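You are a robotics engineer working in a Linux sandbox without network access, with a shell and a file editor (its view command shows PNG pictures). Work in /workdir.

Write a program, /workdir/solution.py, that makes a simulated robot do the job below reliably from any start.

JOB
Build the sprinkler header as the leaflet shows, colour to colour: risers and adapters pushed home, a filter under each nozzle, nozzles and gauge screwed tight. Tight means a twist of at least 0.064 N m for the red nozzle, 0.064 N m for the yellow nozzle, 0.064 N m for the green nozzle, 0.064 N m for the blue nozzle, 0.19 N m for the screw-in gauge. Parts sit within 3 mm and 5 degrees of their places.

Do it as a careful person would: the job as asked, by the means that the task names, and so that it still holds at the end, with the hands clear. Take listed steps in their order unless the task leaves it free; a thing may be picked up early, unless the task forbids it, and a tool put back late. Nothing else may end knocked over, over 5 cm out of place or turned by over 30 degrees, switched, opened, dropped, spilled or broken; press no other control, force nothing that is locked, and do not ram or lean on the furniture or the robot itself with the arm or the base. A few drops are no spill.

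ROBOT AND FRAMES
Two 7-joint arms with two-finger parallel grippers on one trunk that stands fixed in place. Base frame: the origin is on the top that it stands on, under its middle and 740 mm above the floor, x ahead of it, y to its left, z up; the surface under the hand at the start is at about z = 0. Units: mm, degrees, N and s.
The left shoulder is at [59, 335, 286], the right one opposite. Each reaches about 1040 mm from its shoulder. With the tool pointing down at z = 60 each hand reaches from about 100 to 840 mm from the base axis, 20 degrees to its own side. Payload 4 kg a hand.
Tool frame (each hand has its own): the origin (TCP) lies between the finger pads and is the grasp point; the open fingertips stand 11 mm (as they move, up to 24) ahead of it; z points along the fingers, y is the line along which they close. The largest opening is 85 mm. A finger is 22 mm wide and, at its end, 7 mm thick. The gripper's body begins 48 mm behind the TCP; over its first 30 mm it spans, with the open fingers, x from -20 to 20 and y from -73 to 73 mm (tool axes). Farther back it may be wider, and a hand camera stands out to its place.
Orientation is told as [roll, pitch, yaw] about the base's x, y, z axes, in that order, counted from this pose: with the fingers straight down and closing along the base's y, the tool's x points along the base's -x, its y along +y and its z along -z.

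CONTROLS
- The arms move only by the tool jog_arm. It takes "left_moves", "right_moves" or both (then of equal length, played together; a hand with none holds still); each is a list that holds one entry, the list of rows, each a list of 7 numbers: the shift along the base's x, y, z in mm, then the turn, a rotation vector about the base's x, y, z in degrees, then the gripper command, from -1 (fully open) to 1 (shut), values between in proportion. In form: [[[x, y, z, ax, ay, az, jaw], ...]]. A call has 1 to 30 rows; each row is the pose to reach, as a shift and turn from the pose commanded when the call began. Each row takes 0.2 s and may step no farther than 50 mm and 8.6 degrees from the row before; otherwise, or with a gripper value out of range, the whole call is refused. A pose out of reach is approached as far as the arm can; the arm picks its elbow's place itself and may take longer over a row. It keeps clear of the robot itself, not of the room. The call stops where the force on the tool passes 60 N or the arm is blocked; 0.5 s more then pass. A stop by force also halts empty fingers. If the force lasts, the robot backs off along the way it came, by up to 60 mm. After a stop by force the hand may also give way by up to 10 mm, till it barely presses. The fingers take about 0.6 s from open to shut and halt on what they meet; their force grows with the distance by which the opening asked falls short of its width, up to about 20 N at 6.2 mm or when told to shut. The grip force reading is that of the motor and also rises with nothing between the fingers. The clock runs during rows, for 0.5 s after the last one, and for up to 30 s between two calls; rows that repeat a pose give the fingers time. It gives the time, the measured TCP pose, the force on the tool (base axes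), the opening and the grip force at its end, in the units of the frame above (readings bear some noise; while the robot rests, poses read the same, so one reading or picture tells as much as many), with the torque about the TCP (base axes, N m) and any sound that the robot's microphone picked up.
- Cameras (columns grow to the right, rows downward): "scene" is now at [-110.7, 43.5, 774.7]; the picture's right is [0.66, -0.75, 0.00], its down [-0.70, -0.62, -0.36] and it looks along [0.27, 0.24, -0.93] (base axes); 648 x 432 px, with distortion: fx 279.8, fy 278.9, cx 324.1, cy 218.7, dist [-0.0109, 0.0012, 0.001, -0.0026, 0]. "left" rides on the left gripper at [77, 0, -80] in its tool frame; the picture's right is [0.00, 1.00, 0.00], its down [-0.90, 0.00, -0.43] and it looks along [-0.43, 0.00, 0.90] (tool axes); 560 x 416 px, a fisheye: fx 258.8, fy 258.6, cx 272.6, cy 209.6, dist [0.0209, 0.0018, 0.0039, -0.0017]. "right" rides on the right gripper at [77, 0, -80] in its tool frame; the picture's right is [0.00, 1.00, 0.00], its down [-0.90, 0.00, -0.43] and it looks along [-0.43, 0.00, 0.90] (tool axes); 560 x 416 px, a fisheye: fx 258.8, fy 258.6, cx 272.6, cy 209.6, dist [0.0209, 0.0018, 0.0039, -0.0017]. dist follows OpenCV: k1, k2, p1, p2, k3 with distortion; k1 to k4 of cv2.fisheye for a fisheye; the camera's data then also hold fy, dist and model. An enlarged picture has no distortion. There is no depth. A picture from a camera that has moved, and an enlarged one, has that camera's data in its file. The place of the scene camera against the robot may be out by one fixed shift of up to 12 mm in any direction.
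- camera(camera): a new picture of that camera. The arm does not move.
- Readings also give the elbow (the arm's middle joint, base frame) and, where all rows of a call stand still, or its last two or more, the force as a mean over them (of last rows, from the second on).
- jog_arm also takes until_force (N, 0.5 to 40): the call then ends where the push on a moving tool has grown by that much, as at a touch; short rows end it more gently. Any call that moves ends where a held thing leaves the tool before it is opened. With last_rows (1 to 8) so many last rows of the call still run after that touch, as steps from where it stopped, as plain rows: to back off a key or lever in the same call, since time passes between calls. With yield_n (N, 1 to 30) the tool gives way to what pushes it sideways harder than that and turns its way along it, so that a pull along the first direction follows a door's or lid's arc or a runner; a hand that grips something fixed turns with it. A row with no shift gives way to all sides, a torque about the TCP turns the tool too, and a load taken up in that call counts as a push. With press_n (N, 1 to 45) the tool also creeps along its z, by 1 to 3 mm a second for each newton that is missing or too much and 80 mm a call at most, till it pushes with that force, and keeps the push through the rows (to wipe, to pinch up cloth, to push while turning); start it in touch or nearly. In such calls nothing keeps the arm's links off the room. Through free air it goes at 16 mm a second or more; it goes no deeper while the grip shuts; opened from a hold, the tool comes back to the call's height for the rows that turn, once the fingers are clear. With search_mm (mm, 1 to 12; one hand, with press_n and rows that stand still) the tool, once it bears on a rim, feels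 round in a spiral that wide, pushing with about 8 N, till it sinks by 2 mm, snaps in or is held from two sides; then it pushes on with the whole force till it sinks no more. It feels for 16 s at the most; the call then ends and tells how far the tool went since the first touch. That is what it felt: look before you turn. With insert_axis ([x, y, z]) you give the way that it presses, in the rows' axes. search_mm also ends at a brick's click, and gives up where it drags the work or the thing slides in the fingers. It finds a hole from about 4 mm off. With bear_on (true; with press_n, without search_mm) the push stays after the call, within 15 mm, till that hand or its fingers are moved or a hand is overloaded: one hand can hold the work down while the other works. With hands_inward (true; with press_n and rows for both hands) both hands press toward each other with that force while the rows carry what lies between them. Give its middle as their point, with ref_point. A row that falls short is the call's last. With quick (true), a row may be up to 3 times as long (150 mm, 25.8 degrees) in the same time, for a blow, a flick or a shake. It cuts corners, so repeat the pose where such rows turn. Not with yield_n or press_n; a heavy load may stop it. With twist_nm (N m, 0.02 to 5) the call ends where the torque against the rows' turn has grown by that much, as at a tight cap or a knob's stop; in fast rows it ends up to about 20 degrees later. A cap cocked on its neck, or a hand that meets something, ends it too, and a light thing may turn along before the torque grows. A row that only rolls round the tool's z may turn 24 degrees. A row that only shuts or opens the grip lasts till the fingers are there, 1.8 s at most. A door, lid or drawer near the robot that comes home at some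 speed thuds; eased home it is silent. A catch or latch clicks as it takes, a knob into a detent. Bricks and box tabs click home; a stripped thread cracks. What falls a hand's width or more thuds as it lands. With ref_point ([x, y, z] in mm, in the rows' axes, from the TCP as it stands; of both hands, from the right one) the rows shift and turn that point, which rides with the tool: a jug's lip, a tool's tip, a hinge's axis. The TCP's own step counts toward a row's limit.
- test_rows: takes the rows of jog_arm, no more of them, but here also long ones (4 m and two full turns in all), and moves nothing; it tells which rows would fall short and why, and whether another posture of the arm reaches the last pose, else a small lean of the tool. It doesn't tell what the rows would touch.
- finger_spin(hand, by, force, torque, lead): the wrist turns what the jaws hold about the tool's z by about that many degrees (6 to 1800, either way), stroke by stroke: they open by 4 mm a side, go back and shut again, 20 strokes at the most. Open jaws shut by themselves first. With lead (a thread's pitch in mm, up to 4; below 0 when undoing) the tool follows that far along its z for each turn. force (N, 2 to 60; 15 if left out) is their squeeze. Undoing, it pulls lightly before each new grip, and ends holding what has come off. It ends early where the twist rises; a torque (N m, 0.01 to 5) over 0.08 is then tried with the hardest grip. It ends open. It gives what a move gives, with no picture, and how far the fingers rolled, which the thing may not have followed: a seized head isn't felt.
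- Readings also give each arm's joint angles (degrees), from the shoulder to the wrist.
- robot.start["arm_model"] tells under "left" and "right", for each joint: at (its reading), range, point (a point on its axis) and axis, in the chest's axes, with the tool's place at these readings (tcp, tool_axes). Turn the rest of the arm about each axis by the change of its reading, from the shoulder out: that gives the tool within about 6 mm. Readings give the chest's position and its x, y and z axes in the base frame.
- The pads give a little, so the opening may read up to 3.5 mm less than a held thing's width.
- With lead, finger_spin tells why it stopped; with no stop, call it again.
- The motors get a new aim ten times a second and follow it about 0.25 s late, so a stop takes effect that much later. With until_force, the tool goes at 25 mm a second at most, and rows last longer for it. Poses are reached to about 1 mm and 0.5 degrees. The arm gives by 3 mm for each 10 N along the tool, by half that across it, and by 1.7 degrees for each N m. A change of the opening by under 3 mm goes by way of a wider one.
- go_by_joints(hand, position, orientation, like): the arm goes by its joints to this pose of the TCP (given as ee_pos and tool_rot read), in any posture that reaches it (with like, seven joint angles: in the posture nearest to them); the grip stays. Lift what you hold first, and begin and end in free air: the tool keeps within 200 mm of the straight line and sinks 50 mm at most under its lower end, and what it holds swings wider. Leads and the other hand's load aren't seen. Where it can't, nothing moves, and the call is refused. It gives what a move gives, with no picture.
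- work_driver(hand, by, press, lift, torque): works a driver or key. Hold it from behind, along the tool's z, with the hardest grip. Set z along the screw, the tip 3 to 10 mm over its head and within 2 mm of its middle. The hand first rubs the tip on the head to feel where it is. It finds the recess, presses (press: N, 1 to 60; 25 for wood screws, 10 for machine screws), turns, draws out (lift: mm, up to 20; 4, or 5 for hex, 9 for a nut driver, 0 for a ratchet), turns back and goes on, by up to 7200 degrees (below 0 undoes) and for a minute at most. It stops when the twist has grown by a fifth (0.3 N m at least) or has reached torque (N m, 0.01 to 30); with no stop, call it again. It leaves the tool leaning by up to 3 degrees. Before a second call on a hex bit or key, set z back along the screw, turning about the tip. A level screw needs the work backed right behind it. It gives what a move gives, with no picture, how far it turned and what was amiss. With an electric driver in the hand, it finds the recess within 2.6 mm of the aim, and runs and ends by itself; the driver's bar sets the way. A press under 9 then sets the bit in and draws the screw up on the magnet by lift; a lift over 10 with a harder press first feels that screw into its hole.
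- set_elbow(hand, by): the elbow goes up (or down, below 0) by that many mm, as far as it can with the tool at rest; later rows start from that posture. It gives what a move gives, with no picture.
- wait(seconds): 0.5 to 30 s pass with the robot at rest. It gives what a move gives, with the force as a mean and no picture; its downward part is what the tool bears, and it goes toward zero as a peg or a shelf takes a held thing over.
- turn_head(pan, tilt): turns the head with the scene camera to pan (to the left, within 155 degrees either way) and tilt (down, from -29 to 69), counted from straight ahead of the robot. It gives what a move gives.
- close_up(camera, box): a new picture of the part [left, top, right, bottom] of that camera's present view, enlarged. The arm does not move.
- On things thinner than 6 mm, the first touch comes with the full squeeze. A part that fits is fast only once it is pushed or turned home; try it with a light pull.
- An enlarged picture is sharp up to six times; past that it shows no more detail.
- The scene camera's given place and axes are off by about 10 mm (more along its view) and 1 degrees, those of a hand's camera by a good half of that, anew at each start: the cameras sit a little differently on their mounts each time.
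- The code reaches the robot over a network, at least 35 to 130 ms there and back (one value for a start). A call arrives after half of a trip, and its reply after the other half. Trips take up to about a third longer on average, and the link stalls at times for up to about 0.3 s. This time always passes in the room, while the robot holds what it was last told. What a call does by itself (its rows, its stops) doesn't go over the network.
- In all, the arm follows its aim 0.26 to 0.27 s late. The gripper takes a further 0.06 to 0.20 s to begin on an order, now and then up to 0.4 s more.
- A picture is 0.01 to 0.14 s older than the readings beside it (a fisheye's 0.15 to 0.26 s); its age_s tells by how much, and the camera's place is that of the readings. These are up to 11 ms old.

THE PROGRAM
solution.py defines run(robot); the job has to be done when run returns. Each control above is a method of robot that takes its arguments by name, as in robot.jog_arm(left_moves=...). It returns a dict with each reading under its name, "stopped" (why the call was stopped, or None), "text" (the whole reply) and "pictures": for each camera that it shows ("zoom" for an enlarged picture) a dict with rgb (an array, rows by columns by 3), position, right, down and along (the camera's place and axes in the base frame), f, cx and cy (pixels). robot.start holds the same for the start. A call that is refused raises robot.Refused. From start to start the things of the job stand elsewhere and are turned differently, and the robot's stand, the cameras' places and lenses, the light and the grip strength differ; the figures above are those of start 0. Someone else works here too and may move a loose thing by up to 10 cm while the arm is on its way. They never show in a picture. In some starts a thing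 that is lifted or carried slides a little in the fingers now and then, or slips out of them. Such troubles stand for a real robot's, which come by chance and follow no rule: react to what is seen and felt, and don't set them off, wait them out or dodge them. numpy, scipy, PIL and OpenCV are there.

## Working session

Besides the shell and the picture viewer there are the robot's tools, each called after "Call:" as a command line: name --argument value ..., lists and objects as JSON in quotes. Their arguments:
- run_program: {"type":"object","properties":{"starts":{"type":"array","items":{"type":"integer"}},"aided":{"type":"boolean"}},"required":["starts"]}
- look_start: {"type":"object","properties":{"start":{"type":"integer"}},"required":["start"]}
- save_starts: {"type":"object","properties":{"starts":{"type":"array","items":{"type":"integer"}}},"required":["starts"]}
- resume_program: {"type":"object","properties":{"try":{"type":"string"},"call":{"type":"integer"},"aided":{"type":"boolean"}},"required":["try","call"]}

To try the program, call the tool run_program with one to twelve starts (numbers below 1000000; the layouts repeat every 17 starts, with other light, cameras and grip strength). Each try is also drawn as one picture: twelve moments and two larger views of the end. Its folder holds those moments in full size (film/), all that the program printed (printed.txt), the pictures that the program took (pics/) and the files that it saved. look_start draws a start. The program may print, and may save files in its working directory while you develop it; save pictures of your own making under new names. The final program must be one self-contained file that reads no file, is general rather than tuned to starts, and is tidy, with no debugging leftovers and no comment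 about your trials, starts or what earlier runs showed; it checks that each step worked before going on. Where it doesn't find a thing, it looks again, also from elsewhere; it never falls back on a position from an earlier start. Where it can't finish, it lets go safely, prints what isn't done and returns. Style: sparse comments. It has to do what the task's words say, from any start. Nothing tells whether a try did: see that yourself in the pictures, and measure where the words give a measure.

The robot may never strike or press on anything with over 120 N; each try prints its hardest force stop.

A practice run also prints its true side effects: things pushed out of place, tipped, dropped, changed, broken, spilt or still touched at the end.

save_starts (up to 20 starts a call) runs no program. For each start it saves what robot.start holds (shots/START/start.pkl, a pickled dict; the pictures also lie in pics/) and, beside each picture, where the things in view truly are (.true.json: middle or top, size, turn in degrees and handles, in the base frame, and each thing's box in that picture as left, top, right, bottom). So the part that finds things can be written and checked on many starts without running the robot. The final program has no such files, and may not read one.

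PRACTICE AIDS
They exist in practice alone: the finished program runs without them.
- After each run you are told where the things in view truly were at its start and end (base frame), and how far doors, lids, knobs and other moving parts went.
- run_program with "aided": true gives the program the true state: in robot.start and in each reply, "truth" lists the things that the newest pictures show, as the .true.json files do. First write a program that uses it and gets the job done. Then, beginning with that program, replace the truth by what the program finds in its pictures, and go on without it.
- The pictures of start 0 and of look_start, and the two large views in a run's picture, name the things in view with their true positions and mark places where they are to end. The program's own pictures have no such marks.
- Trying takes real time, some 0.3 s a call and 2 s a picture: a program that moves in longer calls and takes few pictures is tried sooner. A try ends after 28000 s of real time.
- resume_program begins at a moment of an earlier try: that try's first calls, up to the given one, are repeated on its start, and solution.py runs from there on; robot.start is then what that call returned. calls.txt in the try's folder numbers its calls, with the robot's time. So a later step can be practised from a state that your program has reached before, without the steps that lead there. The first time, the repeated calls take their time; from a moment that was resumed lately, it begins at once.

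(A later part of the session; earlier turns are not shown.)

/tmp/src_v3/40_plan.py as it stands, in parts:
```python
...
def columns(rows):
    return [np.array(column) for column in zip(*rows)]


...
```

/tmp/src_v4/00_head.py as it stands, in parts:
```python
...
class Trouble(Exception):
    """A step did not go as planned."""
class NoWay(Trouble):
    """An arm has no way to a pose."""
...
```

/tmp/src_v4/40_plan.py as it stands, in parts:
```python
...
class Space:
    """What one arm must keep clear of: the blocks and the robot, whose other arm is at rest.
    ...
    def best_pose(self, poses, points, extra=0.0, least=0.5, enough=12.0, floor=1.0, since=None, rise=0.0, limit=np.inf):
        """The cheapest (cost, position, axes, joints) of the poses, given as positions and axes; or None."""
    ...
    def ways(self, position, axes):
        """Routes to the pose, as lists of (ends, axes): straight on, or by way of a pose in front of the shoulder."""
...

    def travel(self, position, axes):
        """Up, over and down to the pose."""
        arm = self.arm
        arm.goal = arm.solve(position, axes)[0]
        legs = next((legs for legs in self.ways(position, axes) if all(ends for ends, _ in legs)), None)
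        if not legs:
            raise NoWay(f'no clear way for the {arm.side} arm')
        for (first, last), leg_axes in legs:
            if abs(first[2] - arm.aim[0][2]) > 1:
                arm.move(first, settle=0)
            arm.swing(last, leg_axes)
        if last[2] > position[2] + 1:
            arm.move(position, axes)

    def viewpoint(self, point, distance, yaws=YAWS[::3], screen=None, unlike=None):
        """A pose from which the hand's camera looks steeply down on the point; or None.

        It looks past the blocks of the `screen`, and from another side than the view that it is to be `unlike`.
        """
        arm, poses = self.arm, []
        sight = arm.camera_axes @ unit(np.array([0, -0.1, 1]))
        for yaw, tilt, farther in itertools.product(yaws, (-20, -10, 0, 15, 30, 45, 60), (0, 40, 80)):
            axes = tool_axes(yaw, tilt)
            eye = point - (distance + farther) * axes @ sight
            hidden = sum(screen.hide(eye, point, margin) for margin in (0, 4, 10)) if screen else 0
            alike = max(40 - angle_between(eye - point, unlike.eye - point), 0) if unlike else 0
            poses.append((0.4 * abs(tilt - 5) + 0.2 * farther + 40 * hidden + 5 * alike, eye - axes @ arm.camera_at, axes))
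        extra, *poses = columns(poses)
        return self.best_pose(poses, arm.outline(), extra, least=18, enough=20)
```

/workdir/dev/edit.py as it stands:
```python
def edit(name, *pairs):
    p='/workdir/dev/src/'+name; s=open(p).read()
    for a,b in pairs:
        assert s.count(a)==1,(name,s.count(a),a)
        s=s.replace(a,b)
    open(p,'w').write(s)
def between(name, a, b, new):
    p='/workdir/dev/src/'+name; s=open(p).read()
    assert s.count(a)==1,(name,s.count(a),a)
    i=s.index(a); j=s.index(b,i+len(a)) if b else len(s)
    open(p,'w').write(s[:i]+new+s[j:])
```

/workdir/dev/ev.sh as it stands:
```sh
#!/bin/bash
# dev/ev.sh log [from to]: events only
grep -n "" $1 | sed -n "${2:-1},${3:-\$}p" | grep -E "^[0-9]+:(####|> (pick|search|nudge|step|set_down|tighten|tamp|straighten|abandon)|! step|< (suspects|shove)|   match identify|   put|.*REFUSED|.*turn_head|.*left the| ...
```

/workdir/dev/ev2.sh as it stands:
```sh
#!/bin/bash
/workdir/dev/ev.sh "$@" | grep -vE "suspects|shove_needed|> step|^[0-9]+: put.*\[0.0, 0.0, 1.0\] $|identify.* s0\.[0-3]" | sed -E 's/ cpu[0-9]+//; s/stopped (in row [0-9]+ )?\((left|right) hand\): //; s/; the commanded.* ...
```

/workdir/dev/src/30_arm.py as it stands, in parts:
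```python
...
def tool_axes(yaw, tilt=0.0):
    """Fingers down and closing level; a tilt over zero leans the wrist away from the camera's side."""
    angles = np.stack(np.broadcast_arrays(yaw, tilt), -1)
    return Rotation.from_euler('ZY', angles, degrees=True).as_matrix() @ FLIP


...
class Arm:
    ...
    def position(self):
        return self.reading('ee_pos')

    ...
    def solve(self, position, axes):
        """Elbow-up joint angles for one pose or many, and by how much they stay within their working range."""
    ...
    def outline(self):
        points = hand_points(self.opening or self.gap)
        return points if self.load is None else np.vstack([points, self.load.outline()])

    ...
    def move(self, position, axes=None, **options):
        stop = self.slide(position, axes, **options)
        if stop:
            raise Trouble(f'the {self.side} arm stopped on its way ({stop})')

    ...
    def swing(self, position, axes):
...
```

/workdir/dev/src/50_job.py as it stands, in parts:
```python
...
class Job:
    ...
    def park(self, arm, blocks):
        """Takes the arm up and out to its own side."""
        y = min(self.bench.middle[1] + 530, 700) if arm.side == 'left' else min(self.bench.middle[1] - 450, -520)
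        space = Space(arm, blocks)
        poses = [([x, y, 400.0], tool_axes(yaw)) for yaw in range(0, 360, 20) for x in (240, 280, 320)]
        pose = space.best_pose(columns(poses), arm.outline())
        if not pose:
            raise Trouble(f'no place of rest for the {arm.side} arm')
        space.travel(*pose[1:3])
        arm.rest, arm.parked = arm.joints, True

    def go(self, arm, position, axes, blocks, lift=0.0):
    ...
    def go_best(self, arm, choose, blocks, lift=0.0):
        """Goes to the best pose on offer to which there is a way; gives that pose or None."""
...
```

```bash
cd /workdir; sed -n 560,700p runs/028_start10/log.txt | grep -v "camera\|close_up" | cut -c1-220 | head -100
```

```text
  341 t700 l go_b   -> [302.  310.1 154.7] [ 0. 15. 41.] F [-0.7 -0.4 -0.5] gap 0.1 q [-13  15  -8 125  -8  53 150] stopped (left hand): the held thing left the tool; the commanded pose is now the measured one ['stopped 
! hover: the left arm did not arrive (stopped (left hand): the held thing left the tool; the commanded pose is now the measured one)
! set_down: the left arm did not arrive (stopped (left hand): the held thing left the tool; the commanded pose is now the measured one)
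! prepare: the left arm did not arrive (stopped (left hand): the held thing left the tool; the commanded pose is now the measured one)
! step: the left arm did not arrive (stopped (left hand): the held thing left the tool; the commanded pose is now the measured one)
> recover cpu263 rss519
  342 t701 l jog_ [0.  0.  0.  0.  0.  0.  0.7]  -> [301.9 310.1 154.7] [ 0. 15. 41.] F [-0.4 -0.6  0. ] gap 13.9 q   
> step riser yellow 2 cpu263 rss519
> prepare yellow riser 2 cpu263 rss519
> search yellow riser cpu263 rss519
  343 t702 l jog_ [ 0.   0.  40.   0.   0.   0.   0.7]  -> [302.2 309.4 194.9] [ 0. 15. 41.] F [ 1.4  0.5 -0.6] gap 13.9 q   
  344 t705 l go_b   -> [269.3 281.9 204.6] [ 0.  0. 45.] F [-0.5  0.2  0.7] gap 13.9 q [ 12  -5  -1 132   0  53 123]  
< suspects [[346.  252.4  13.8] [246.4 264.7  61.1] [104.2 682.2  13.8] [259.6 335.7  13.8]]
   match identify M([346.7 191.1  11.1] ax[-0.0, 1.0, 0.04] e0.71 p0.96 r0.00 s1.37)
   put yellow riser [346.7 191.1  11.1] [-0.0, 1.0, 0.04] 
> nudge yellow riser cpu273 rss519
< shove_needed [90 False]
< shove_needed [56 False]
< shove_needed [15 False]
< shove_needed [0 False]
  347 t728 l jog_ [0. 0. 0. 0. 0. 0. 1.]  -> [269.4 282.  204.6] [ 0.  0. 45.] F [-0.2 -0.5 -0.2] gap 0.1 q   
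  348 t731 l go_b   -> [339.6 248.5  99.7] [ 0. -0. -0.] F [ 0.1  0.1 -0.8] gap 0.1 q [ 13  19  -4 132   3  29 161]  
  349 t734 l jog_ [  0.1   0.4 -41.1   0.    0.    0.    1. ] {'until_force': 5} -> [339.1 249.9  59.1] [ 0. -0.  0.] F [ 0.5  0.1 -0.3] gap 0.1 q   
  350 t735 l jog_ [ 0.6 -1.  -0.5  0.   0.   0.   1. ]  -> [340.3 247.8  59. ] [ 0. -0.  0.] F [-0.2 -0.9  0.1] gap 0.1 q   
  351 t736 l jog_ [-0.6  1.1 -0.4  0.   0.   0.   1. ]  -> [340.2 249.5  58.6] [ 0. -0.  0.] F [-0.8  0.1 -0.2] gap 0.1 q   
  352 t737 l jog_ [-0.5 -0.6  0.   0.   0.   0.   1. ]  -> [339.5 248.8  58.7] [ 0. -0.  0.] F [-0.3  0.1 -0.1] gap 0.1 q   
  353 t739 l jog_ [  0.   0. -12.   0.   0.   0.   1.] {'until_force': 1.5} -> [339.  248.6  50.8] [ 0. -0.  0.] F [0.1 0.5 1. ] gap 0.1 q  stopped in row 6 (left hand): the force on the tool changed by as much as was as
  354 t744 l jog_ [ -0. -15.   0.   0.   0.   0.   1.] {'press_n': 3, 'insert_axis': [0, 0, -1]} -> [339.9 233.6  47.2] [ 0. -0.  0.] F [ 0.2 -0.5  3.5] gap 0.1 q   
  355 t746 l jog_ [ 0.   0.  52.8  0.   0.   0.   1. ]  -> [338.1 234.8  99.4] [ 0. -0.  0.] F [ 0.  -0.1  0.4] gap 0.1 q   
< nudge True
> search yellow riser cpu285 rss519
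  356 t748 l jog_ [ 0.  0. 80.  0.  0.  0.  1.]  -> [338.6 233.7 179. ] [ 0. -0.  0.] F [ 0.7 -0.4  0.4] gap 0.1 q   
  357 t750 l go_b   -> [330.  182.8 204.3] [ 0. -0. 30.] F [0.4 0.1 0.3] gap 0.1 q [ 24   8  -6 119   1  53 120]  
< suspects [[345.5 252.8  13.8] [248.5 358.7  13.8] [251.7 292.1  13.8]]
   match identify M([346.4 191.2  11.1] ax[0.0, 1.0, 0.04] e0.67 p0.92 r0.00 s1.23)
   put yellow riser [346.4 191.2  11.1] [0.0, 1.0, 0.04] 
> nudge yellow riser cpu295 rss519
< shove_needed [90 False]
< shove_needed [56 False]
< shove_needed [15 False]
< shove_needed [0 False]
  360 t773 l jog_ [0. 0. 0. 0. 0. 0. 1.]  -> [330.1 182.9 204.3] [ 0. -0. 30.] F [-0.1  0.3 -0.2] gap 0.1 q   
  361 t776 l go_b   -> [339.  248.9  99.7] [0. 0. 0.] F [ 0.3 -0.3 -0.9] gap 0.1 q [ 14  19  -3 132   2  29 162]  
  362 t778 l jog_ [  0.4   0.2 -41.1   0.    0.    0.    1. ] {'until_force': 5} -> [340.4 248.2  59.1] [0. 0. 0.] F [-0.4 -0.9  0.3] gap 0.1 q   
  363 t779 l jog_ [-1.   0.9 -0.5  0.   0.   0.   1. ]  -> [339.3 249.9  58.9] [0. 0. 0.] F [0.1 0.3 0.3] gap 0.1 q   
  364 t780 l jog_ [ 0.1 -0.8 -0.3  0.   0.   0.   1. ]  -> [339.  248.5  57.7] [0. 0. 0.] F [ 0.8  0.1 -0.2] gap 0.1 q   
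  365 t781 l jog_ [0.4 0.6 0.9 0.  0.  0.  1. ]  -> [339.7 249.8  59.3] [0. 0. 0.] F [-0.3 -0.2  0.5] gap 0.1 q   
  366 t783 l jog_ [  0.   0. -12.   0.   0.   0.   1.] {'until_force': 1.5} -> [339.3 250.   51. ] [0. 0. 0.] F [-0.4 -0.3 -0.1] gap 0.1 q  stopped in row 7 (left hand): the force on the tool changed by as much as was as
  367 t789 l jog_ [ -0. -15.   0.   0.   0.   0.   1.] {'press_n': 3, 'insert_axis': [0, 0, -1]} -> [338.6 234.8  47.3] [ 0. -0.  0.] F [ 0.1 -0.6  3.2] gap 0.1 q   
  368 t791 l jog_ [ 0.   0.  52.7  0.   0.   0.   1. ]  -> [339.7 235.   99.5] [0. 0. 0.] F [ 0.1 -0.4 -0.4] gap 0.1 q   
< nudge True
> search yellow riser cpu307 rss519
  369 t792 l jog_ [ 0.  0. 80.  0.  0.  0.  1.]  -> [337.7 235.8 180.7] [ 0. -0.  0.] F [0.  0.3 0.2] gap 0.1 q   
  370 t795 l go_b   -> [329.7 183.2 204.6] [ 0. -0. 30.] F [-0.4 -0.2  0.5] gap 0.1 q [ 25   8  -4 119   1  53 121]  
< suspects [[346.1 252.6  13.8] [251.1 343.4  13.8] [253.5 292.6  13.8]]
   match identify M([346.7 191.1  11.1] ax[0.0, 1.0, 0.04] e0.67 p0.92 r0.00 s1.23)
   put yellow riser [346.7 191.1  11.1] [0.0, 1.0, 0.04] 
> nudge yellow riser cpu316 rss519
< shove_needed [90 False]
< shove_needed [56 False]
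< shove_needed [15 False]
< shove_needed [0 False]
  373 t816 l jog_ [0. 0. 0. 0. 0. 0. 1.]  -> [329.7 183.3 204.4] [ 0. -0. 30.] F [-1.   0.  -1.1] gap 0.1 q   
  374 t819 l go_b   -> [339.1 249.3  99.8] [-0.  0. -0.] F [ 0.  -0.2 -1. ] gap 0.1 q [ 14  19  -2 132   2  29 163]  
  375 t822 l jog_ [  0.6  -0.3 -41.2   0.    0.    0.    1. ] {'until_force': 5} -> [339.9 249.3  59. ] [-0.  0. -0.] F [-1.   0.1  0.7] gap 0.1 q   
  376 t823 l jog_ [-0.2 -0.3 -0.4  0.   0.   0.   1. ]  -> [340.  249.3  59.1] [-0.  0. -0.] F [-0.7 -0.5 -0.4] gap 0.1 q   
  377 t824 l jog_ [-0.3 -0.3 -0.5  0.   0.   0.   1. ]  -> [339.4 248.4  57.9] [-0.  0. -0.] F [ 0.3 -0.5  0.4] gap 0.1 q   
  378 t825 l jog_ [0.3 0.6 0.7 0.  0.  0.  1. ]  -> [339.5 248.4  57.9] [-0.  0. -0.] F [ 0.7 -0.4  0.5] gap 0.1 q   
  379 t827 l jog_ [  0.   0. -12.   0.   0.   0.   1.] {'until_force': 1.5} -> [339.8 248.6  51. ] [ 0.  0. -0.] F [-0.4 -0.8  0.6] gap 0.1 q  stopped in row 7 (left hand): the force on the tool changed by as much as was
  380 t832 l jog_ [ -0. -15.   0.   0.   0.   0.   1.] {'press_n': 3, 'insert_axis': [0, 0, -1]} -> [339.8 234.   47.1] [ 0. -0. -0.] F [0.6 2.3 3. ] gap 0.1 q   
  381 t834 l jog_ [ 0.   0.  52.9  0.   0.   0.   1. ]  -> [338.9 233.   98.8] [-0.  0. -0.] F [-0.4 -0.3 -0.5] gap 0.1 q   
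< nudge True
> search yellow riser cpu327 rss519
  382 t836 l jog_ [ 0.  0. 80.  0.  0.  0.  1.]  -> [338.5 235.  178.6] [-0. -0. -0.] F [ 0.7  0.8 -0.2] gap 0.1 q   
  383 t838 l go_b   -> [330.4 182.8 204.5] [-0.  0. 30.] F [0.2 0.  0.6] gap 0.1 q [ 24   8  -5 119   1  53 121]  
< suspects [[345.9 252.8  13.8] [246.6 292.2  13.8] [251.7 343.7  13.8]]
   match identify M([346.8 191.3  11.1] ax[0.0, 1.0, 0.04] e0.66 p0.92 r0.00 s1.21)
   put yellow riser [346.8 191.3  11.1] [0.0, 1.0, 0.04] 
> nudge yellow riser cpu337 rss519
< shove_needed [90 False]
< shove_needed [56 False]
< shove_needed [15 False]
< shove_needed [0 False]
  386 t860 l jog_ [0. 0. 0. 0. 0. 0. 1.]  -> [330.4 182.9 204.3] [-0.  0. 30.] F [0.5 0.1 0.7] gap 0.1 q   
  387 t863 l go_b   -> [339.3 249.3 100.3] [-0.  0.  0.] F [ 0.7 -0.2 -0.1] gap 0.1 q [ 13  19  -3 131   2  30 162]  
  388 t866 l jog_ [  0.5  -0.2 -41.7   0.    0.    0.    1. ] {'until_force': 5} -> [339.8 249.4  58.1] [-0.  0.  0.] F [ 0.2 -0.1  0.8] gap 0.1 q   
  389 t868 l jog_ [  0.   0. -12.   0.   0.   0.   1.] {'until_force': 1.5} -> [340.  249.3  51. ] [-0.  0.  0.] F [-0.9  0.4  1.4] gap 0.1 q  stopped in row 6 (left hand): the force on the tool changed by as much as was
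  390 t873 l jog_ [-22.9   0.    0.    0.    0.    0.    1. ] {'press_n': 3, 'insert_axis': [0, 0, -1]} -> [316.8 248.8  49.7] [-0.  0.  0.] F [0.1 0.7 1.9] gap 0.1 q   
  391 t876 l jog_ [ 0.   0.  50.3  0.   0.   0.   1. ]  -> [316.2 249.1  99.5] [-0.  0.  0.] F [-0.3  0.5  0.4] gap 0.1 q   
< nudge True
> search yellow riser cpu349 rss519
  392 t877 l jog_ [ 0.  0. 80.  0.  0.  0.  1.]  -> [316.  248.5 181.9] [-0. -0.  0.] F [0.  0.2 0. ] gap 0.1 q   
  393 t880 l go_b   -> [329.9 182.9 204.2] [ 0.  0. 30.] F [-0.2 -0.9 -0.8] gap 0.1 q [ 27   8  -2 119   0  53 122]  
< suspects [[346.7 252.6  13.8] [249.6 303.6  13.8] [256.4 342.2  13.8]]
   match identify M([345.4 190.7  11.1] ax[0.03, 1.0, 0.04] e0.69 p0.92 r0.00 s1.27)
   put yellow riser [345.4 190.7  11.1] [0.03, 1.0, 0.04] 
> nudge yellow riser cpu359 rss519
< shove_needed [90 False]
< shove_needed [56 False]
< shove_needed [28 False]
```

```bash
cd /workdir; for f in runs/028_start*/log.txt; do awk -v f=$f '/^   put/{ if (n) {print f, last, "|", d, "|", $0; n=0}; last=$0} /^> nudge/{n=1; d=""} /press_n.: 3/{d=$0; sub(/\{.*\}/,"",d); sub(/gap.*/,"",d)}' $f; done | sed -E 's/ +/ /g; s/runs.028_//; s/.log.txt//' | cut -c1-260
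```

```text
start0 put green riser [221.1 413.8 10.6] [0.81, 0.59, 0.04] | 272 t474 l jog_ [34. 24.7 0. 0. 0. 0. 1. ] -> [311.9 485.3 38.3] [ -0. -15. 156.] F [0.4 0.1 0.1] | put green riser [219.4 415.7 10.6] [0.82, 0.57, 0.04] 
start0 put green riser [219.4 415.7 10.6] [0.82, 0.57, 0.04] | 284 t519 l jog_ [-13. 18.9 0. 0. 0. 0. 1. ] -> [270.9 487.1 48.2] [ 0. -0. 124.] F [0.4 1.3 2. ] | put green riser [212.6 421.5 10.6] [0.84, 0.54, 0.04] 
start10 put yellow riser [346.7 191.1 11.1] [-0.0, 1.0, 0.04] | 354 t744 l jog_ [ -0. -15. 0. 0. 0. 0. 1.] -> [339.9 233.6 47.2] [ 0. -0. 0.] F [ 0.2 -0.5 3.5] | put yellow riser [346.4 191.2 11.1] [0.0, 1.0, 0.04] 
start10 put yellow riser [346.4 191.2 11.1] [0.0, 1.0, 0.04] | 367 t789 l jog_ [ -0. -15. 0. 0. 0. 0. 1.] -> [338.6 234.8 47.3] [ 0. -0. 0.] F [ 0.1 -0.6 3.2] | put yellow riser [346.7 191.1 11.1] [0.0, 1.0, 0.04] 
start10 put yellow riser [346.7 191.1 11.1] [0.0, 1.0, 0.04] | 380 t832 l jog_ [ -0. -15. 0. 0. 0. 0. 1.] -> [339.8 234. 47.1] [ 0. -0. -0.] F [0.6 2.3 3. ] | put yellow riser [346.8 191.3 11.1] [0.0, 1.0, 0.04] 
start10 put yellow riser [346.8 191.3 11.1] [0.0, 1.0, 0.04] | 390 t873 l jog_ [-22.9 0. 0. 0. 0. 0. 1. ] -> [316.8 248.8 49.7] [-0. 0. 0.] F [0.1 0.7 1.9] | put yellow riser [345.4 190.7 11.1] [0.03, 1.0, 0.04] 
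start10 put yellow riser [345.4 190.7 11.1] [0.03, 1.0, 0.04] | 403 t922 l jog_ [ -0.7 -28. 0. 0. 0. 0. 1. ] -> [339.5 220.8 46.5] [ 0. 0. -2.] F [0.1 1.7 3.6] | put yellow riser [345.2 190.7 11.1] [0.03, 1.0, 0.04] 
start10 put yellow riser [345.2 190.7 11.1] [0.03, 1.0, 0.04] | 416 t972 l jog_ [ -0.7 -28. 0. 0. 0. 0. 1. ] -> [338.8 220.6 46.5] [ 0. -0. -2.] F [0.2 0.7 4.1] | put yellow riser [345.3 190.7 11.1] [0.03, 1.0, 0.04] 
start10 put yellow riser [345.3 190.7 11.1] [0.03, 1.0, 0.04] | 433 t1033 r jog_ [ 2.4 90. 0. 0. 0. 0. 1. ] -> [345.9 337.6 38.3] [ 0. 30. 179.] F [-0.2 -0.8 0.1] | put yellow riser [344. 184.7 11.1] [0.03, 1.0, 0.04] 
start10 put yellow riser [344. 184.7 11.1] [0.03, 1.0, 0.04] | 445 t1079 r jog_ [ 2.4 90. 0. 0. 0. 0. 1. ] -> [345.7 338.5 26.3] [ -0. 30. 178.] F [0.1 0. 3.9] | put yellow riser [340.8 179.7 11.1] [0.03, 1.0, 0.04] 
start10 put yellow riser [340.8 179.7 11.1] [0.03, 1.0, 0.04] | 459 t1136 l jog_ [ -0.7 -28. 0. 0. 0. 0. 1. ] -> [332.8 210. 46.6] [ 0. 0. 29.] F [0. 1. 3.] | put yellow riser [339.6 178.2 11.1] [0.03, 1.0, 0.04] 
start10 put yellow riser [339.6 178.2 11.1] [0.03, 1.0, 0.04] | 475 t1199 r jog_ [-30.9 0.8 0. 0. 0. 0. 1. ] -> [309.7 235.5 50.4] [ 0. 0. -2.] F [-1.3 0. 2.9] | put yellow riser [323.7 178.4 11.1] [0.03, 1.0, 0.04] 
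start10 put yellow riser [323.7 178.4 11.1] [0.03, 1.0, 0.04] | 486 t1245 r jog_ [-30. 0.8 0. 0. 0. 0. 1. ] -> [301.4 236.7 51. ] [ 0. -0. -2.] F [-0.9 0.2 2.3] | put yellow riser [307.5 178.6 11.1] [0.03, 1.0, 0.04] 
start2 put yellow riser [244.6 437.9 23. ] [-0.57, -0.48, 0.67] | | put yellow riser [209.7 409.5 10. ] [0.0, 0.0, 1.0] 
start2 put yellow riser [244.7 438.4 24.5] [-0.57, -0.48, 0.67] | | put yellow riser [251.4 443.5 41.1] [-0.59, -0.81, 0.04] 
```

```bash
cd /workdir; grep -n "DROP\|FAILED\|nowhere" runs/028_start16/log.txt runs/028_start2/log.txt | cut -c1-150; W=170 dev/ev2.sh runs/028_start2/log.txt 1480 1760 | head -70
```

```text
runs/028_start16/log.txt:429:#### DROP yellow riser [209.9 473.  151.3]
runs/028_start16/log.txt:771:#### DROP blue riser [132.3 669.4  73.6]
runs/028_start16/log.txt:918:#### DROP yellow adapter [254.7 489.9 207.2]
runs/028_start16/log.txt:1324:#### DROP filter [232.9 216.8 265.6]
runs/028_start16/log.txt:1532:! search: the filter is nowhere to be seen
runs/028_start16/log.txt:1533:! prepare: the filter is nowhere to be seen
runs/028_start16/log.txt:1534:! step: the filter is nowhere to be seen
runs/028_start16/log.txt:1795:! search: the filter is nowhere to be seen
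runs/028_start16/log.txt:1796:! prepare: the filter is nowhere to be seen
runs/028_start16/log.txt:1797:! step: the filter is nowhere to be seen
runs/028_start16/log.txt:2180:! search: the filter is nowhere to be seen
runs/028_start16/log.txt:2181:! prepare: the filter is nowhere to be seen
runs/028_start16/log.txt:2182:! step: the filter is nowhere to be seen
runs/028_start16/log.txt:2413:! search: the filter is nowhere to be seen
runs/028_start16/log.txt:2414:! prepare: the filter is nowhere to be seen
runs/028_start16/log.txt:2415:! step: the filter is nowhere to be seen
runs/028_start16/log.txt:2417:#### FAILED ('filter', None, 4)
runs/028_start2/log.txt:179:#### DROP gauge [ 284.5 -204.5  144.8]
runs/028_start2/log.txt:538:#### DROP yellow riser [243.2 435.8 157.6]
runs/028_start2/log.txt:928:#### DROP red adapter [ 93.6 204.9  98.4]
runs/028_start2/log.txt:1233:#### DROP green adapter [358.3 559.5  71.4]
runs/028_start2/log.txt:1240:#### FAILED ('adapter', 'green', 3)
runs/028_start2/log.txt:1263:#### DROP blue adapter [206.7 101.3 136.3]
runs/028_start2/log.txt:1413:#### DROP filter [252.1 -97.8 242.3]
runs/028_start2/log.txt:1610:#### FAILED ('filter', None, 2)
1482: put filter [146.9 -132.4 4.9] [0.86, -0.5, 0.08] from [416.6 -87.1 4.9]
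1485:> search filter
1491: match identify M([147.6 -132.5 4.9] ax[0.85, -0.52, 0.08] e0.70 p1.03 r0.00 s1.43)
1492: put filter [147.6 -132.5 4.9] [0.85, -0.52, 0.08] 
1493:> pick Plan(115 left filter lean56 sp14 at[171.9 -147.3 29. ] to[39.8 -139.9 0. ])
1509:> set_down left [[39.8 -139.9 0. ] [0. 0. 1.]]
1528: put filter [39.8 -139.9 0. ] [0.0, 0.0, 1.0] from [147.5 -132.3 4.9]
1532:> pick Plan(68 left filter lean10 sp14 at[36.7 -139.9 47.6] to[249.8 80.1 142.5])
1543:! step: the filter is not as it was
1547:> search filter
1553: match identify M([41.3 -149.2 4.9] ax[-0.96, 0.28, 0.08] e0.71 p1.02 r0.00 s1.45)
1554: put filter [41.3 -149.2 4.9] [-0.96, 0.28, 0.08] 
1555:> pick Plan(125 left filter lean41 sp14 at[9.9 -140. 27.4] to[39.8 -139.9 0. ])
1557: 919 go_by_joints REFUSED it found no way there; nothing moved [9.9 -140. 170.4] [0. -45. -16.5] [122.5 38.8 0. 96.8 47. 68.4 46.4]
1561:! step: the left arm cannot go there (it found no way there; nothing moved)
1565:> pick Plan(144 left filter lean-41 sp14 at[8.6 -139.6 27.4] to[39.8 -139.9 0. ])
1567: 921 go_by_joints REFUSED it found no way there; nothing moved [8.6 -139.6 170.4] [0. 45. 163.5] [122.7 38.9 0. 96.7 46.9 68.5 -133.7]
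1571:! step: the left arm cannot go there (it found no way there; nothing moved)
1575:> pick Plan(157 right filter lean41 sp14 at[9.9 -140. 27.4] to[79.8 120.1 0. ])
1598:> set_down right [[79.8 120.1 0. ] [0. 0. 1.]]
1601: 941 go_by_joints REFUSED it found no way there; nothing moved [95.3 131.4 173.2] [0. 40.3 35. ] [70.9 51.3 0. 65.2 -22.5 97.4 148. ]
1603: 942 go_by_joints REFUSED it found no way there; nothing moved [91.9 135. 161.3] [0. 40.3 50. ] [75.5 56.2 0. 56.9 -16.6 103.8 156. ]
1608:! step: no room to put the filter down
1610:#### FAILED ('filter', None, 2)
1611:> set_down right [[59.8 180.1 0. ] [0. 0. 1.]]
1614: 944 go_by_joints REFUSED it found no way there; nothing moved [77.4 172.3 201.3] [-0. 40.3 -25. ] [64.6 32.2 0. 98.5 -48. 60.5 119.3]
1616: 945 go_by_joints REFUSED it found no way there; nothing moved [78.7 183.8 161.3] [-0. 40.3 10. ] [68.5 49.5 0. 71.5 -33.7 84.1 132.7]
1618: 946 go_by_joints REFUSED it found no way there; nothing moved [73.6 166.8 201.3] [0. 40.3 -45. ] [66.4 24.5 0. 112.9 -60.4 43.8 114.5]
1631: put filter [59.8 180.1 0. ] [0.0, 0.0, 1.0] from [41.8 -150. 4.9]
```

```bash
cd /workdir; for f in runs/02[38]_start*/log.txt; do awk -v f=$f '/^> pick/{if (s && $0 ~ /filter/) {print f, s, "||", substr($0,8,70), bad}; s=""; p=substr($0,8,45)} /^> set_down/{if (p ~ /filter/ && $0 ~ /0. 0. 1./) {s=p; bad=""}} /not as it was/{print "   NOT AS IT WAS", $0}' $f; done | sed -E 's/ +/ /g; s/runs.//; s/.log.txt//' | grep -v "prepare\|step:\|pick:" | cut -c1-200; sed -n 1493,1546p runs/028_start2/log.txt | grep -v "camera\|close_up" | cut -c1-200 | tail -32
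```

```text
 NOT AS IT WAS ! locate: the yellow adapter is not as it was
 NOT AS IT WAS ! locate: the gauge is not as it was
 NOT AS IT WAS ! locate: the red adapter is not as it was
023_start4 Plan(128 right filter lean56 sp14 f[-12.6 0 || Plan(78 right filter lean20 sp14 f[-16.9 0. 45.3] at[ 69.8 129.6 
 NOT AS IT WAS ! locate: the green adapter is not as it was
023_start8 Plan(122 left filter lean56 sp14 f[-12.6 0. || Plan(73 left filter lean10 sp14 f[-11.3 0. 46.3] at[ 16.6 -180. 
 NOT AS IT WAS ! locate: the filter is not as it was
023_start8 Plan(112 left filter lean-41 sp14 f[ 8.2 0. || Plan(9 left filter lean0 sp14 f[ 0. 0. 46.] at[119.7 -80.2 46. ] to[ 
023_start8 Plan(153 left filter lean71 sp14 f[-18.6 0. || Plan(52 left filter lean4 sp14 f[-2.1 0. 46.7] at[ 40.9 -180.4 46 
028_start0 Plan(128 right filter lean56 sp14 f[-12.6 0 || Plan(29 right filter lean0 sp14 f[ 0. 0. 46.] at[150. 29.6 46. ] t 
028_start0 Plan(141 left filter lean56 sp14 f[-12.6 0. || Plan(12 left filter lean0 sp14 f[ 0. 0. 46.] at[330. 589.6 46. ] to 
 NOT AS IT WAS ! locate: the red nozzle is not as it was
028_start15 Plan(112 right filter lean56 sp14 f[-12.6 0 || Plan(22 right filter lean0 sp14 f[ 0. 0. 46.] at[ 99.7 119.9 46. ] t 
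 NOT AS IT WAS ! locate: the filter is not as it was
028_start15 Plan(109 right filter lean56 sp14 f[-12.6 0 || Plan(27 right filter lean0 sp14 f[ 0. 0. 46.] at[ 99.7 119.9 46. ] t 
 NOT AS IT WAS ! locate: the green nozzle is not as it was
 NOT AS IT WAS ! locate: the green adapter is not as it was
028_start2 Plan(115 left filter lean56 sp14 f[-12.6 0. || Plan(68 left filter lean10 sp14 f[-11.3 0. 46.3] at[ 36.7 -139.9 
 NOT AS IT WAS ! locate: the filter is not as it was
028_start5 Plan(101 left filter lean56 sp14 f[-12.6 0. || Plan(11 left filter lean0 sp14 f[ 0. 0. 46.] at[289.8 829.9 46. ] to 
028_start5 Plan(110 right filter lean-41 sp14 f[ 8.2 0. || Plan(14 right filter lean0 sp14 f[ 0. 0. 46.] at[209.8 -10.1 46. ] t 
  897 t1834 l jog_ [ 0.  0. 60.  0.  0.  0.  1.]  -> [ 168.8 -148.3  114.7] [  0. -30. 148.] F [-0.6 -0.5 -0.6] gap 13.7 q   
  898 t1845 l go_b   -> [  59.6 -147.9  114.2] [  0.  55. -20.] F [ 0.3  0.5 -0.1] gap 13.7 q [ 65  61  -4  68 -35  93 144]  
  899 t1846 l jog_ [  0.5   0.1 -16.8  -0.    0.1   0.1   1. ]  -> [  60.2 -147.4   98.2] [  0.  55. -20.] F [ 0.  -0.1 -0.3] gap 13.7 q   
> check_hold left cpu666 rss494
< follow [M([  33.1 -137.6   68.7] ax[0.23, -0.09, 0.97] e0.71 p1.03 r0.00 s1.47) Hold([-7.7 -0.  40.5] lean40.8)]
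< check_hold False
  901 t1850 l go_b   -> [  58.1 -148.6  101.8] [ -0.  41. -25.] F [-0.4  0.5 -0.8] gap 13.7 q [ 70  55  -3  73 -27  82 143]  
> check_hold left cpu668 rss494
< follow [M([  39.  -139.8   66.1] ax[0.02, -0.0, 1.0] e0.71 p1.03 r0.00 s1.47) Hold([-7.4  0.  40.8] lean39.8)]
< check_hold True
< hover [[  58.3 -148.5   36.1] R]
> lower left [  58.3 -148.5   36.1] R cpu671 rss494
  903 t1854 l jog_ [  0.2   0.1 -60.7  -0.2  -0.9  -0.1   1. ]  -> [  59.3 -147.5   40.6] [ -0.  40. -25.] F [-1.1  0.4  0.1] gap 13.7 q   
  904 t1855 l jog_ [-0.9 -1.   0.5  0.   0.   0.   1. ]  -> [  58.2 -148.4   40.7] [ -0.  40. -25.] F [0.6 1.  0.1] gap 13.7 q   
  905 t1857 l jog_ [  0.   0. -11.   0.   0.   0.   1.] {'until_force': 4} -> [  57.4 -148.9   35.8] [ -0.  40. -25.] F [ 0.1 -0.5  0.8] gap 13.7 q  stopped in row 6 (left hand): the force on the tool
   put filter [  39.8 -139.9    0. ] [0.0, 0.0, 1.0] from [ 147.5 -132.3    4.9]
  906 t1858 l jog_ [0.  0.  0.  0.  0.  0.  0.4]  -> [  58.  -150.    35.6] [  0.  40. -25.] F [ 0.6 -0.6  0.2] gap 27.5 q   
  907 t1860 l jog_ [ 0.   0.  45.   0.   0.   0.   0.4]  -> [  57.9 -149.2   80.3] [ -0.  40. -25.] F [ 0.  -0.1  0.3] gap 27.5 q   
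< prepare Plan(68 left filter lean10 sp14 f[-11.3   0.   46.3] at[  36.7 -139.9   47.6] to[249.8  80.1 142.5] ax[0.0, 0.0, 1.0])
> pick Plan(68 left filter lean10 sp14 f[-11.3   0.   46.3] at[  36.7 -139.9   47.6] to[249.8  80.1 142.5] ax[0.0, 0.0, 1.0]) cpu672 rss494
  908 t1862 l jog_ [0.  0.  0.  0.  0.  0.  0.3]  -> [  57.9 -149.3   80.2] [ -0.  40. -25.] F [-0.5 -0.2 -0.8] gap 27.5 q   
  909 t1862 l jog_ [ 0.   0.  20.   0.   0.   0.   0.3]  -> [  57.5 -148.7  100.5] [ -0.  40. -25.] F [ 0.1  0.  -0.8] gap 27.5 q   
  910 t1865 l go_b   -> [  36.1 -139.5  100.9] [ 0. 10. -0.] F [-0.5  0.4  0.4] gap 27.5 q [ 84  36  -3  99 -12  47 102]  
  911 t1866 l jog_ [ 0.6 -0.4 -9.8 -0.  -0.1  0.1  0.3]  -> [  37.4 -139.9   90.9] [ 0. 10. -0.] F [-0.7  0.6 -0.8] gap 27.5 q   
> locate left filter cpu672 rss494
   match refine M([  30.2 -145.3    0. ] ax[0.0, 0.0, 1.0] e0.16 p0.72 r0.00 s0.23)
! locate: the filter is not as it was
! pick: the filter is not as it was
! step: the filter is not as it was
> recover cpu673 rss494
> step filter None 2 cpu673 rss494
> prepare filter 2 cpu673 rss494
```

```bash
cd /workdir; sed -n 1322,1345p runs/028_start16/log.txt | cut -c1-220; grep -i "filter" runs/028_start16/*.txt | grep -v "^runs/028_start16/log\|printed" | head; ls runs/028_start16 | head -20; grep -n "close_up\|camera" runs/028_start16/log.txt | sed -n '1,2000p' | awk -F: '$1>1324 && $1<1540' | grep "\[\[" | cut -c1-250 | head
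```

```text
  819 t1503 l jog_ [ 0.  0. 40.  0.  0.  0.  1.]  -> [137.8  21.7 123.1] [   0.   -0. -160.] F [-0.4 -0.4 -0.5] gap 13.4 q   
  820 t1506 l go_b   -> [233.8 217.4 311.5] [   0.   -0. -165.] F [ 1.1 -1.1 -0.4] gap 13.4 q [ 31 -13  -1 117   0  76 -47]  
#### DROP filter [232.9 216.8 265.6]
  821 t1507 l jog_ [ 2.2  1.7 -1.1  0.   0.   0.  -0. ]  -> [235.1 219.  310.3] [   0.   -0. -165.] F [-0.2  0.9 -0.3] gap 43.8 q   ['heard: thud']
  822 t1508 l jog_ [0. 0. 0. 0. 0. 0. 1.]  -> [235.6 219.6 310.5] [   0.   -0. -165.] F [-0.5  0.7 -0.3] gap 0.1 q   
! fit: forced drop
! step: forced drop
> recover cpu433 rss498
  823 t1509 l jog_ [0.  0.  0.  0.  0.  0.  0.7]  -> [235.6 219.6 310.5] [   0.   -0. -165.] F [-0.1 -0.3  0.6] gap 14.2 q   
> step filter None 4 cpu433 rss498
> prepare filter 4 cpu433 rss498
> search filter cpu433 rss498
  824 t1514 l go_b   -> [212.7 196.3 202.4] [  -0.   15. -135.] F [-1.1  0.2 -0.2] gap 14.2 q [  56   -3   -7  134   17   55 -117]  
  825 camera left [[[250.0, 310.0, 176.0], -20.0, 0], [[89.0, 340.0, 6.0], -128.0, 85], [[250.0, 451.0, 140.0], -87.0, 1], [[250.0, 380.0, 158.0], -6.0, 0]]
< suspects [[275.7 478.3   6.9] [341.1 348.4   6.9] [361.6 329.3   6.9] [115.1 373.    6.9]]
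  826 close_up left [[[250.0, 310.0, 176.0], -20.0, 0], [[89.0, 340.0, 6.0], -128.0, 85], [[250.0, 451.0, 140.0], -87.0, 1], [[250.0, 380.0, 158.0], -6.0, 0]]
   match identify M([250.1 481.6   4.9] ax[1.0, -0.03, 0.08] e0.48 p0.45 r0.00 s0.43)
  827 close_up left [[[250.0, 310.0, 176.0], -20.0, 0], [[89.0, 340.0, 6.0], -128.0, 85], [[250.0, 451.0, 140.0], -87.0, 1], [[250.0, 380.0, 158.0], -6.0, 0]]
   match identify M([358.3 323.3   4.9] ax[-0.82, 0.56, 0.08] e0.17 p0.62 r0.00 s0.21)
  828 close_up left [[[250.0, 310.0, 176.0], -20.0, 0], [[89.0, 340.0, 6.0], -128.0, 85], [[250.0, 451.0, 140.0], -87.0, 1], [[250.0, 380.0, 158.0], -6.0, 0]]
   match identify M([338.1 339.    4.9] ax[0.76, -0.65, 0.08] e0.21 p0.65 r0.00 s0.27)
  829 t1523 l jog_ [ 0.   0.  42.2  0.   0.   0.   0.7]  -> [212.4 196.6 244.6] [   0.   15. -135.] F [ 0.3 -0.5  0.3] gap 14.2 q   
  830 t1527 l go_b   -> [284.5 449.1 244.1] [  0.  15. -75.] F [ 0.8 -0.2 -0.1] gap 14.2 q [  -8   -3    2  124   17   61 -103]  
  831 t1528 l jog_ [ -0.4  -0.3 -59.5   0.3   0.1   0.3   0.7]  -> [283.9 448.4 185.2] [ -0.  15. -75.] F [0.4 0.4 0. ] gap 14.2 q   
calls.txt
film
film.png
log.txt
pics
printed.txt
shots.pkl
solution.py
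1335:  825 camera left [[[250.0, 310.0, 176.0], -20.0, 0], [[89.0, 340.0, 6.0], -128.0, 85], [[250.0, 451.0, 140.0], -87.0, 1], [[250.0, 380.0, 158.0], -6.0, 0]]
1337:  826 close_up left [[[250.0, 310.0, 176.0], -20.0, 0], [[89.0, 340.0, 6.0], -128.0, 85], [[250.0, 451.0, 140.0], -87.0, 1], [[250.0, 380.0, 158.0], -6.0, 0]]
1339:  827 close_up left [[[250.0, 310.0, 176.0], -20.0, 0], [[89.0, 340.0, 6.0], -128.0, 85], [[250.0, 451.0, 140.0], -87.0, 1], [[250.0, 380.0, 158.0], -6.0, 0]]
1341:  828 close_up left [[[250.0, 310.0, 176.0], -20.0, 0], [[89.0, 340.0, 6.0], -128.0, 85], [[250.0, 451.0, 140.0], -87.0, 1], [[250.0, 380.0, 158.0], -6.0, 0]]
1346:  832 camera left [[[250.0, 310.0, 176.0], -20.0, 0], [[89.0, 340.0, 6.0], -128.0, 85], [[250.0, 451.0, 140.0], -87.0, 1], [[250.0, 380.0, 158.0], -6.0, 0]]
1347:  833 close_up left [[[250.0, 310.0, 176.0], -20.0, 0], [[89.0, 340.0, 6.0], -128.0, 85], [[250.0, 451.0, 140.0], -87.0, 1], [[250.0, 380.0, 158.0], -6.0, 0]]
1353:  837 camera left [[[250.0, 310.0, 176.0], -20.0, 0], [[89.0, 340.0, 6.0], -128.0, 85], [[250.0, 451.0, 140.0], -87.0, 1], [[250.0, 380.0, 158.0], -6.0, 0]]
1355:  838 close_up left [[[250.0, 310.0, 176.0], -20.0, 0], [[89.0, 340.0, 6.0], -128.0, 85], [[250.0, 451.0, 140.0], -87.0, 1], [[250.0, 380.0, 158.0], -6.0, 0]]
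1357:  839 close_up left [[[250.0, 310.0, 176.0], -20.0, 0], [[89.0, 340.0, 6.0], -128.0, 85], [[250.0, 451.0, 140.0], -87.0, 1], [[250.0, 380.0, 158.0], -6.0, 0]]
1359:  840 close_up left [[[250.0, 310.0, 176.0], -20.0, 0], [[89.0, 340.0, 6.0], -128.0, 85], [[250.0, 451.0, 140.0], -87.0, 1], [[250.0, 380.0, 158.0], -6.0, 0]]
```

```bash
cd /workdir; cp -r dev/src /tmp/src_v5; cat dev/edit.py; cat > /tmp/e1.py <<'E'
exec(open('/workdir/dev/edit.py').read())
between('40_plan.py','    def travel(self','    def viewpoint(self','''    def travel(self, position, axes):
        """Up, over and down to the pose; where the robot refuses one way, by the next."""
        arm = self.arm
        arm.goal = arm.solve(position, axes)[0]
        for refused in range(4):
            clear = (legs for legs in self.ways(position, axes) if all(ends for ends, _ in legs))
            legs = next(itertools.islice(clear, refused, None), None)
            if not legs:
                break
            with suppress(NoWay):
                for (first, last), leg_axes in legs:
                    if abs(first[2] - arm.aim[0][2]) > 1:
                        arm.move(first, settle=0)
                    arm.swing(last, leg_axes)
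                if last[2] > position[2] + 1:
                    arm.move(position, axes)
                return
        raise NoWay(f'no clear way for the {arm.side} arm')

''')
edit('50_job.py',('''        space = Space(arm, blocks)
        poses = [([x, y, 400.0], tool_axes(yaw)) for yaw in range(0, 360, 20) for x in (240, 280, 320)]
        pose = space.best_pose(columns(poses), arm.outline())
        if not pose:
            raise Trouble(f'no place of rest for the {arm.side} arm')
        space.travel(*pose[1:3])
        arm.rest, arm.parked = arm.joints, True
''','''        space = Space(arm, blocks)
        poses = columns([([x, y, 400.0], tool_axes(yaw)) for yaw in range(0, 360, 20) for x in (240, 280, 320)])
        if not self.go_best(arm, lambda: space.best_pose(poses, arm.outline()), blocks, alone=False):
            raise Trouble(f'the {arm.side} arm has no way to its place of rest')
        arm.rest, arm.parked = arm.joints, True
'''))
E
sed -n 1,5p /dev/null
```

```text
def edit(name, *pairs):
    p='/workdir/dev/src/'+name; s=open(p).read()
    for a,b in pairs:
        assert s.count(a)==1,(name,s.count(a),a)
        s=s.replace(a,b)
    open(p,'w').write(s)
def between(name, a, b, new):
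    p='/workdir/dev/src/'+name; s=open(p).read()
    assert s.count(a)==1,(name,s.count(a),a)
    i=s.index(a); j=s.index(b,i+len(a)) if b else len(s)
    open(p,'w').write(s[:i]+new+s[j:])
```

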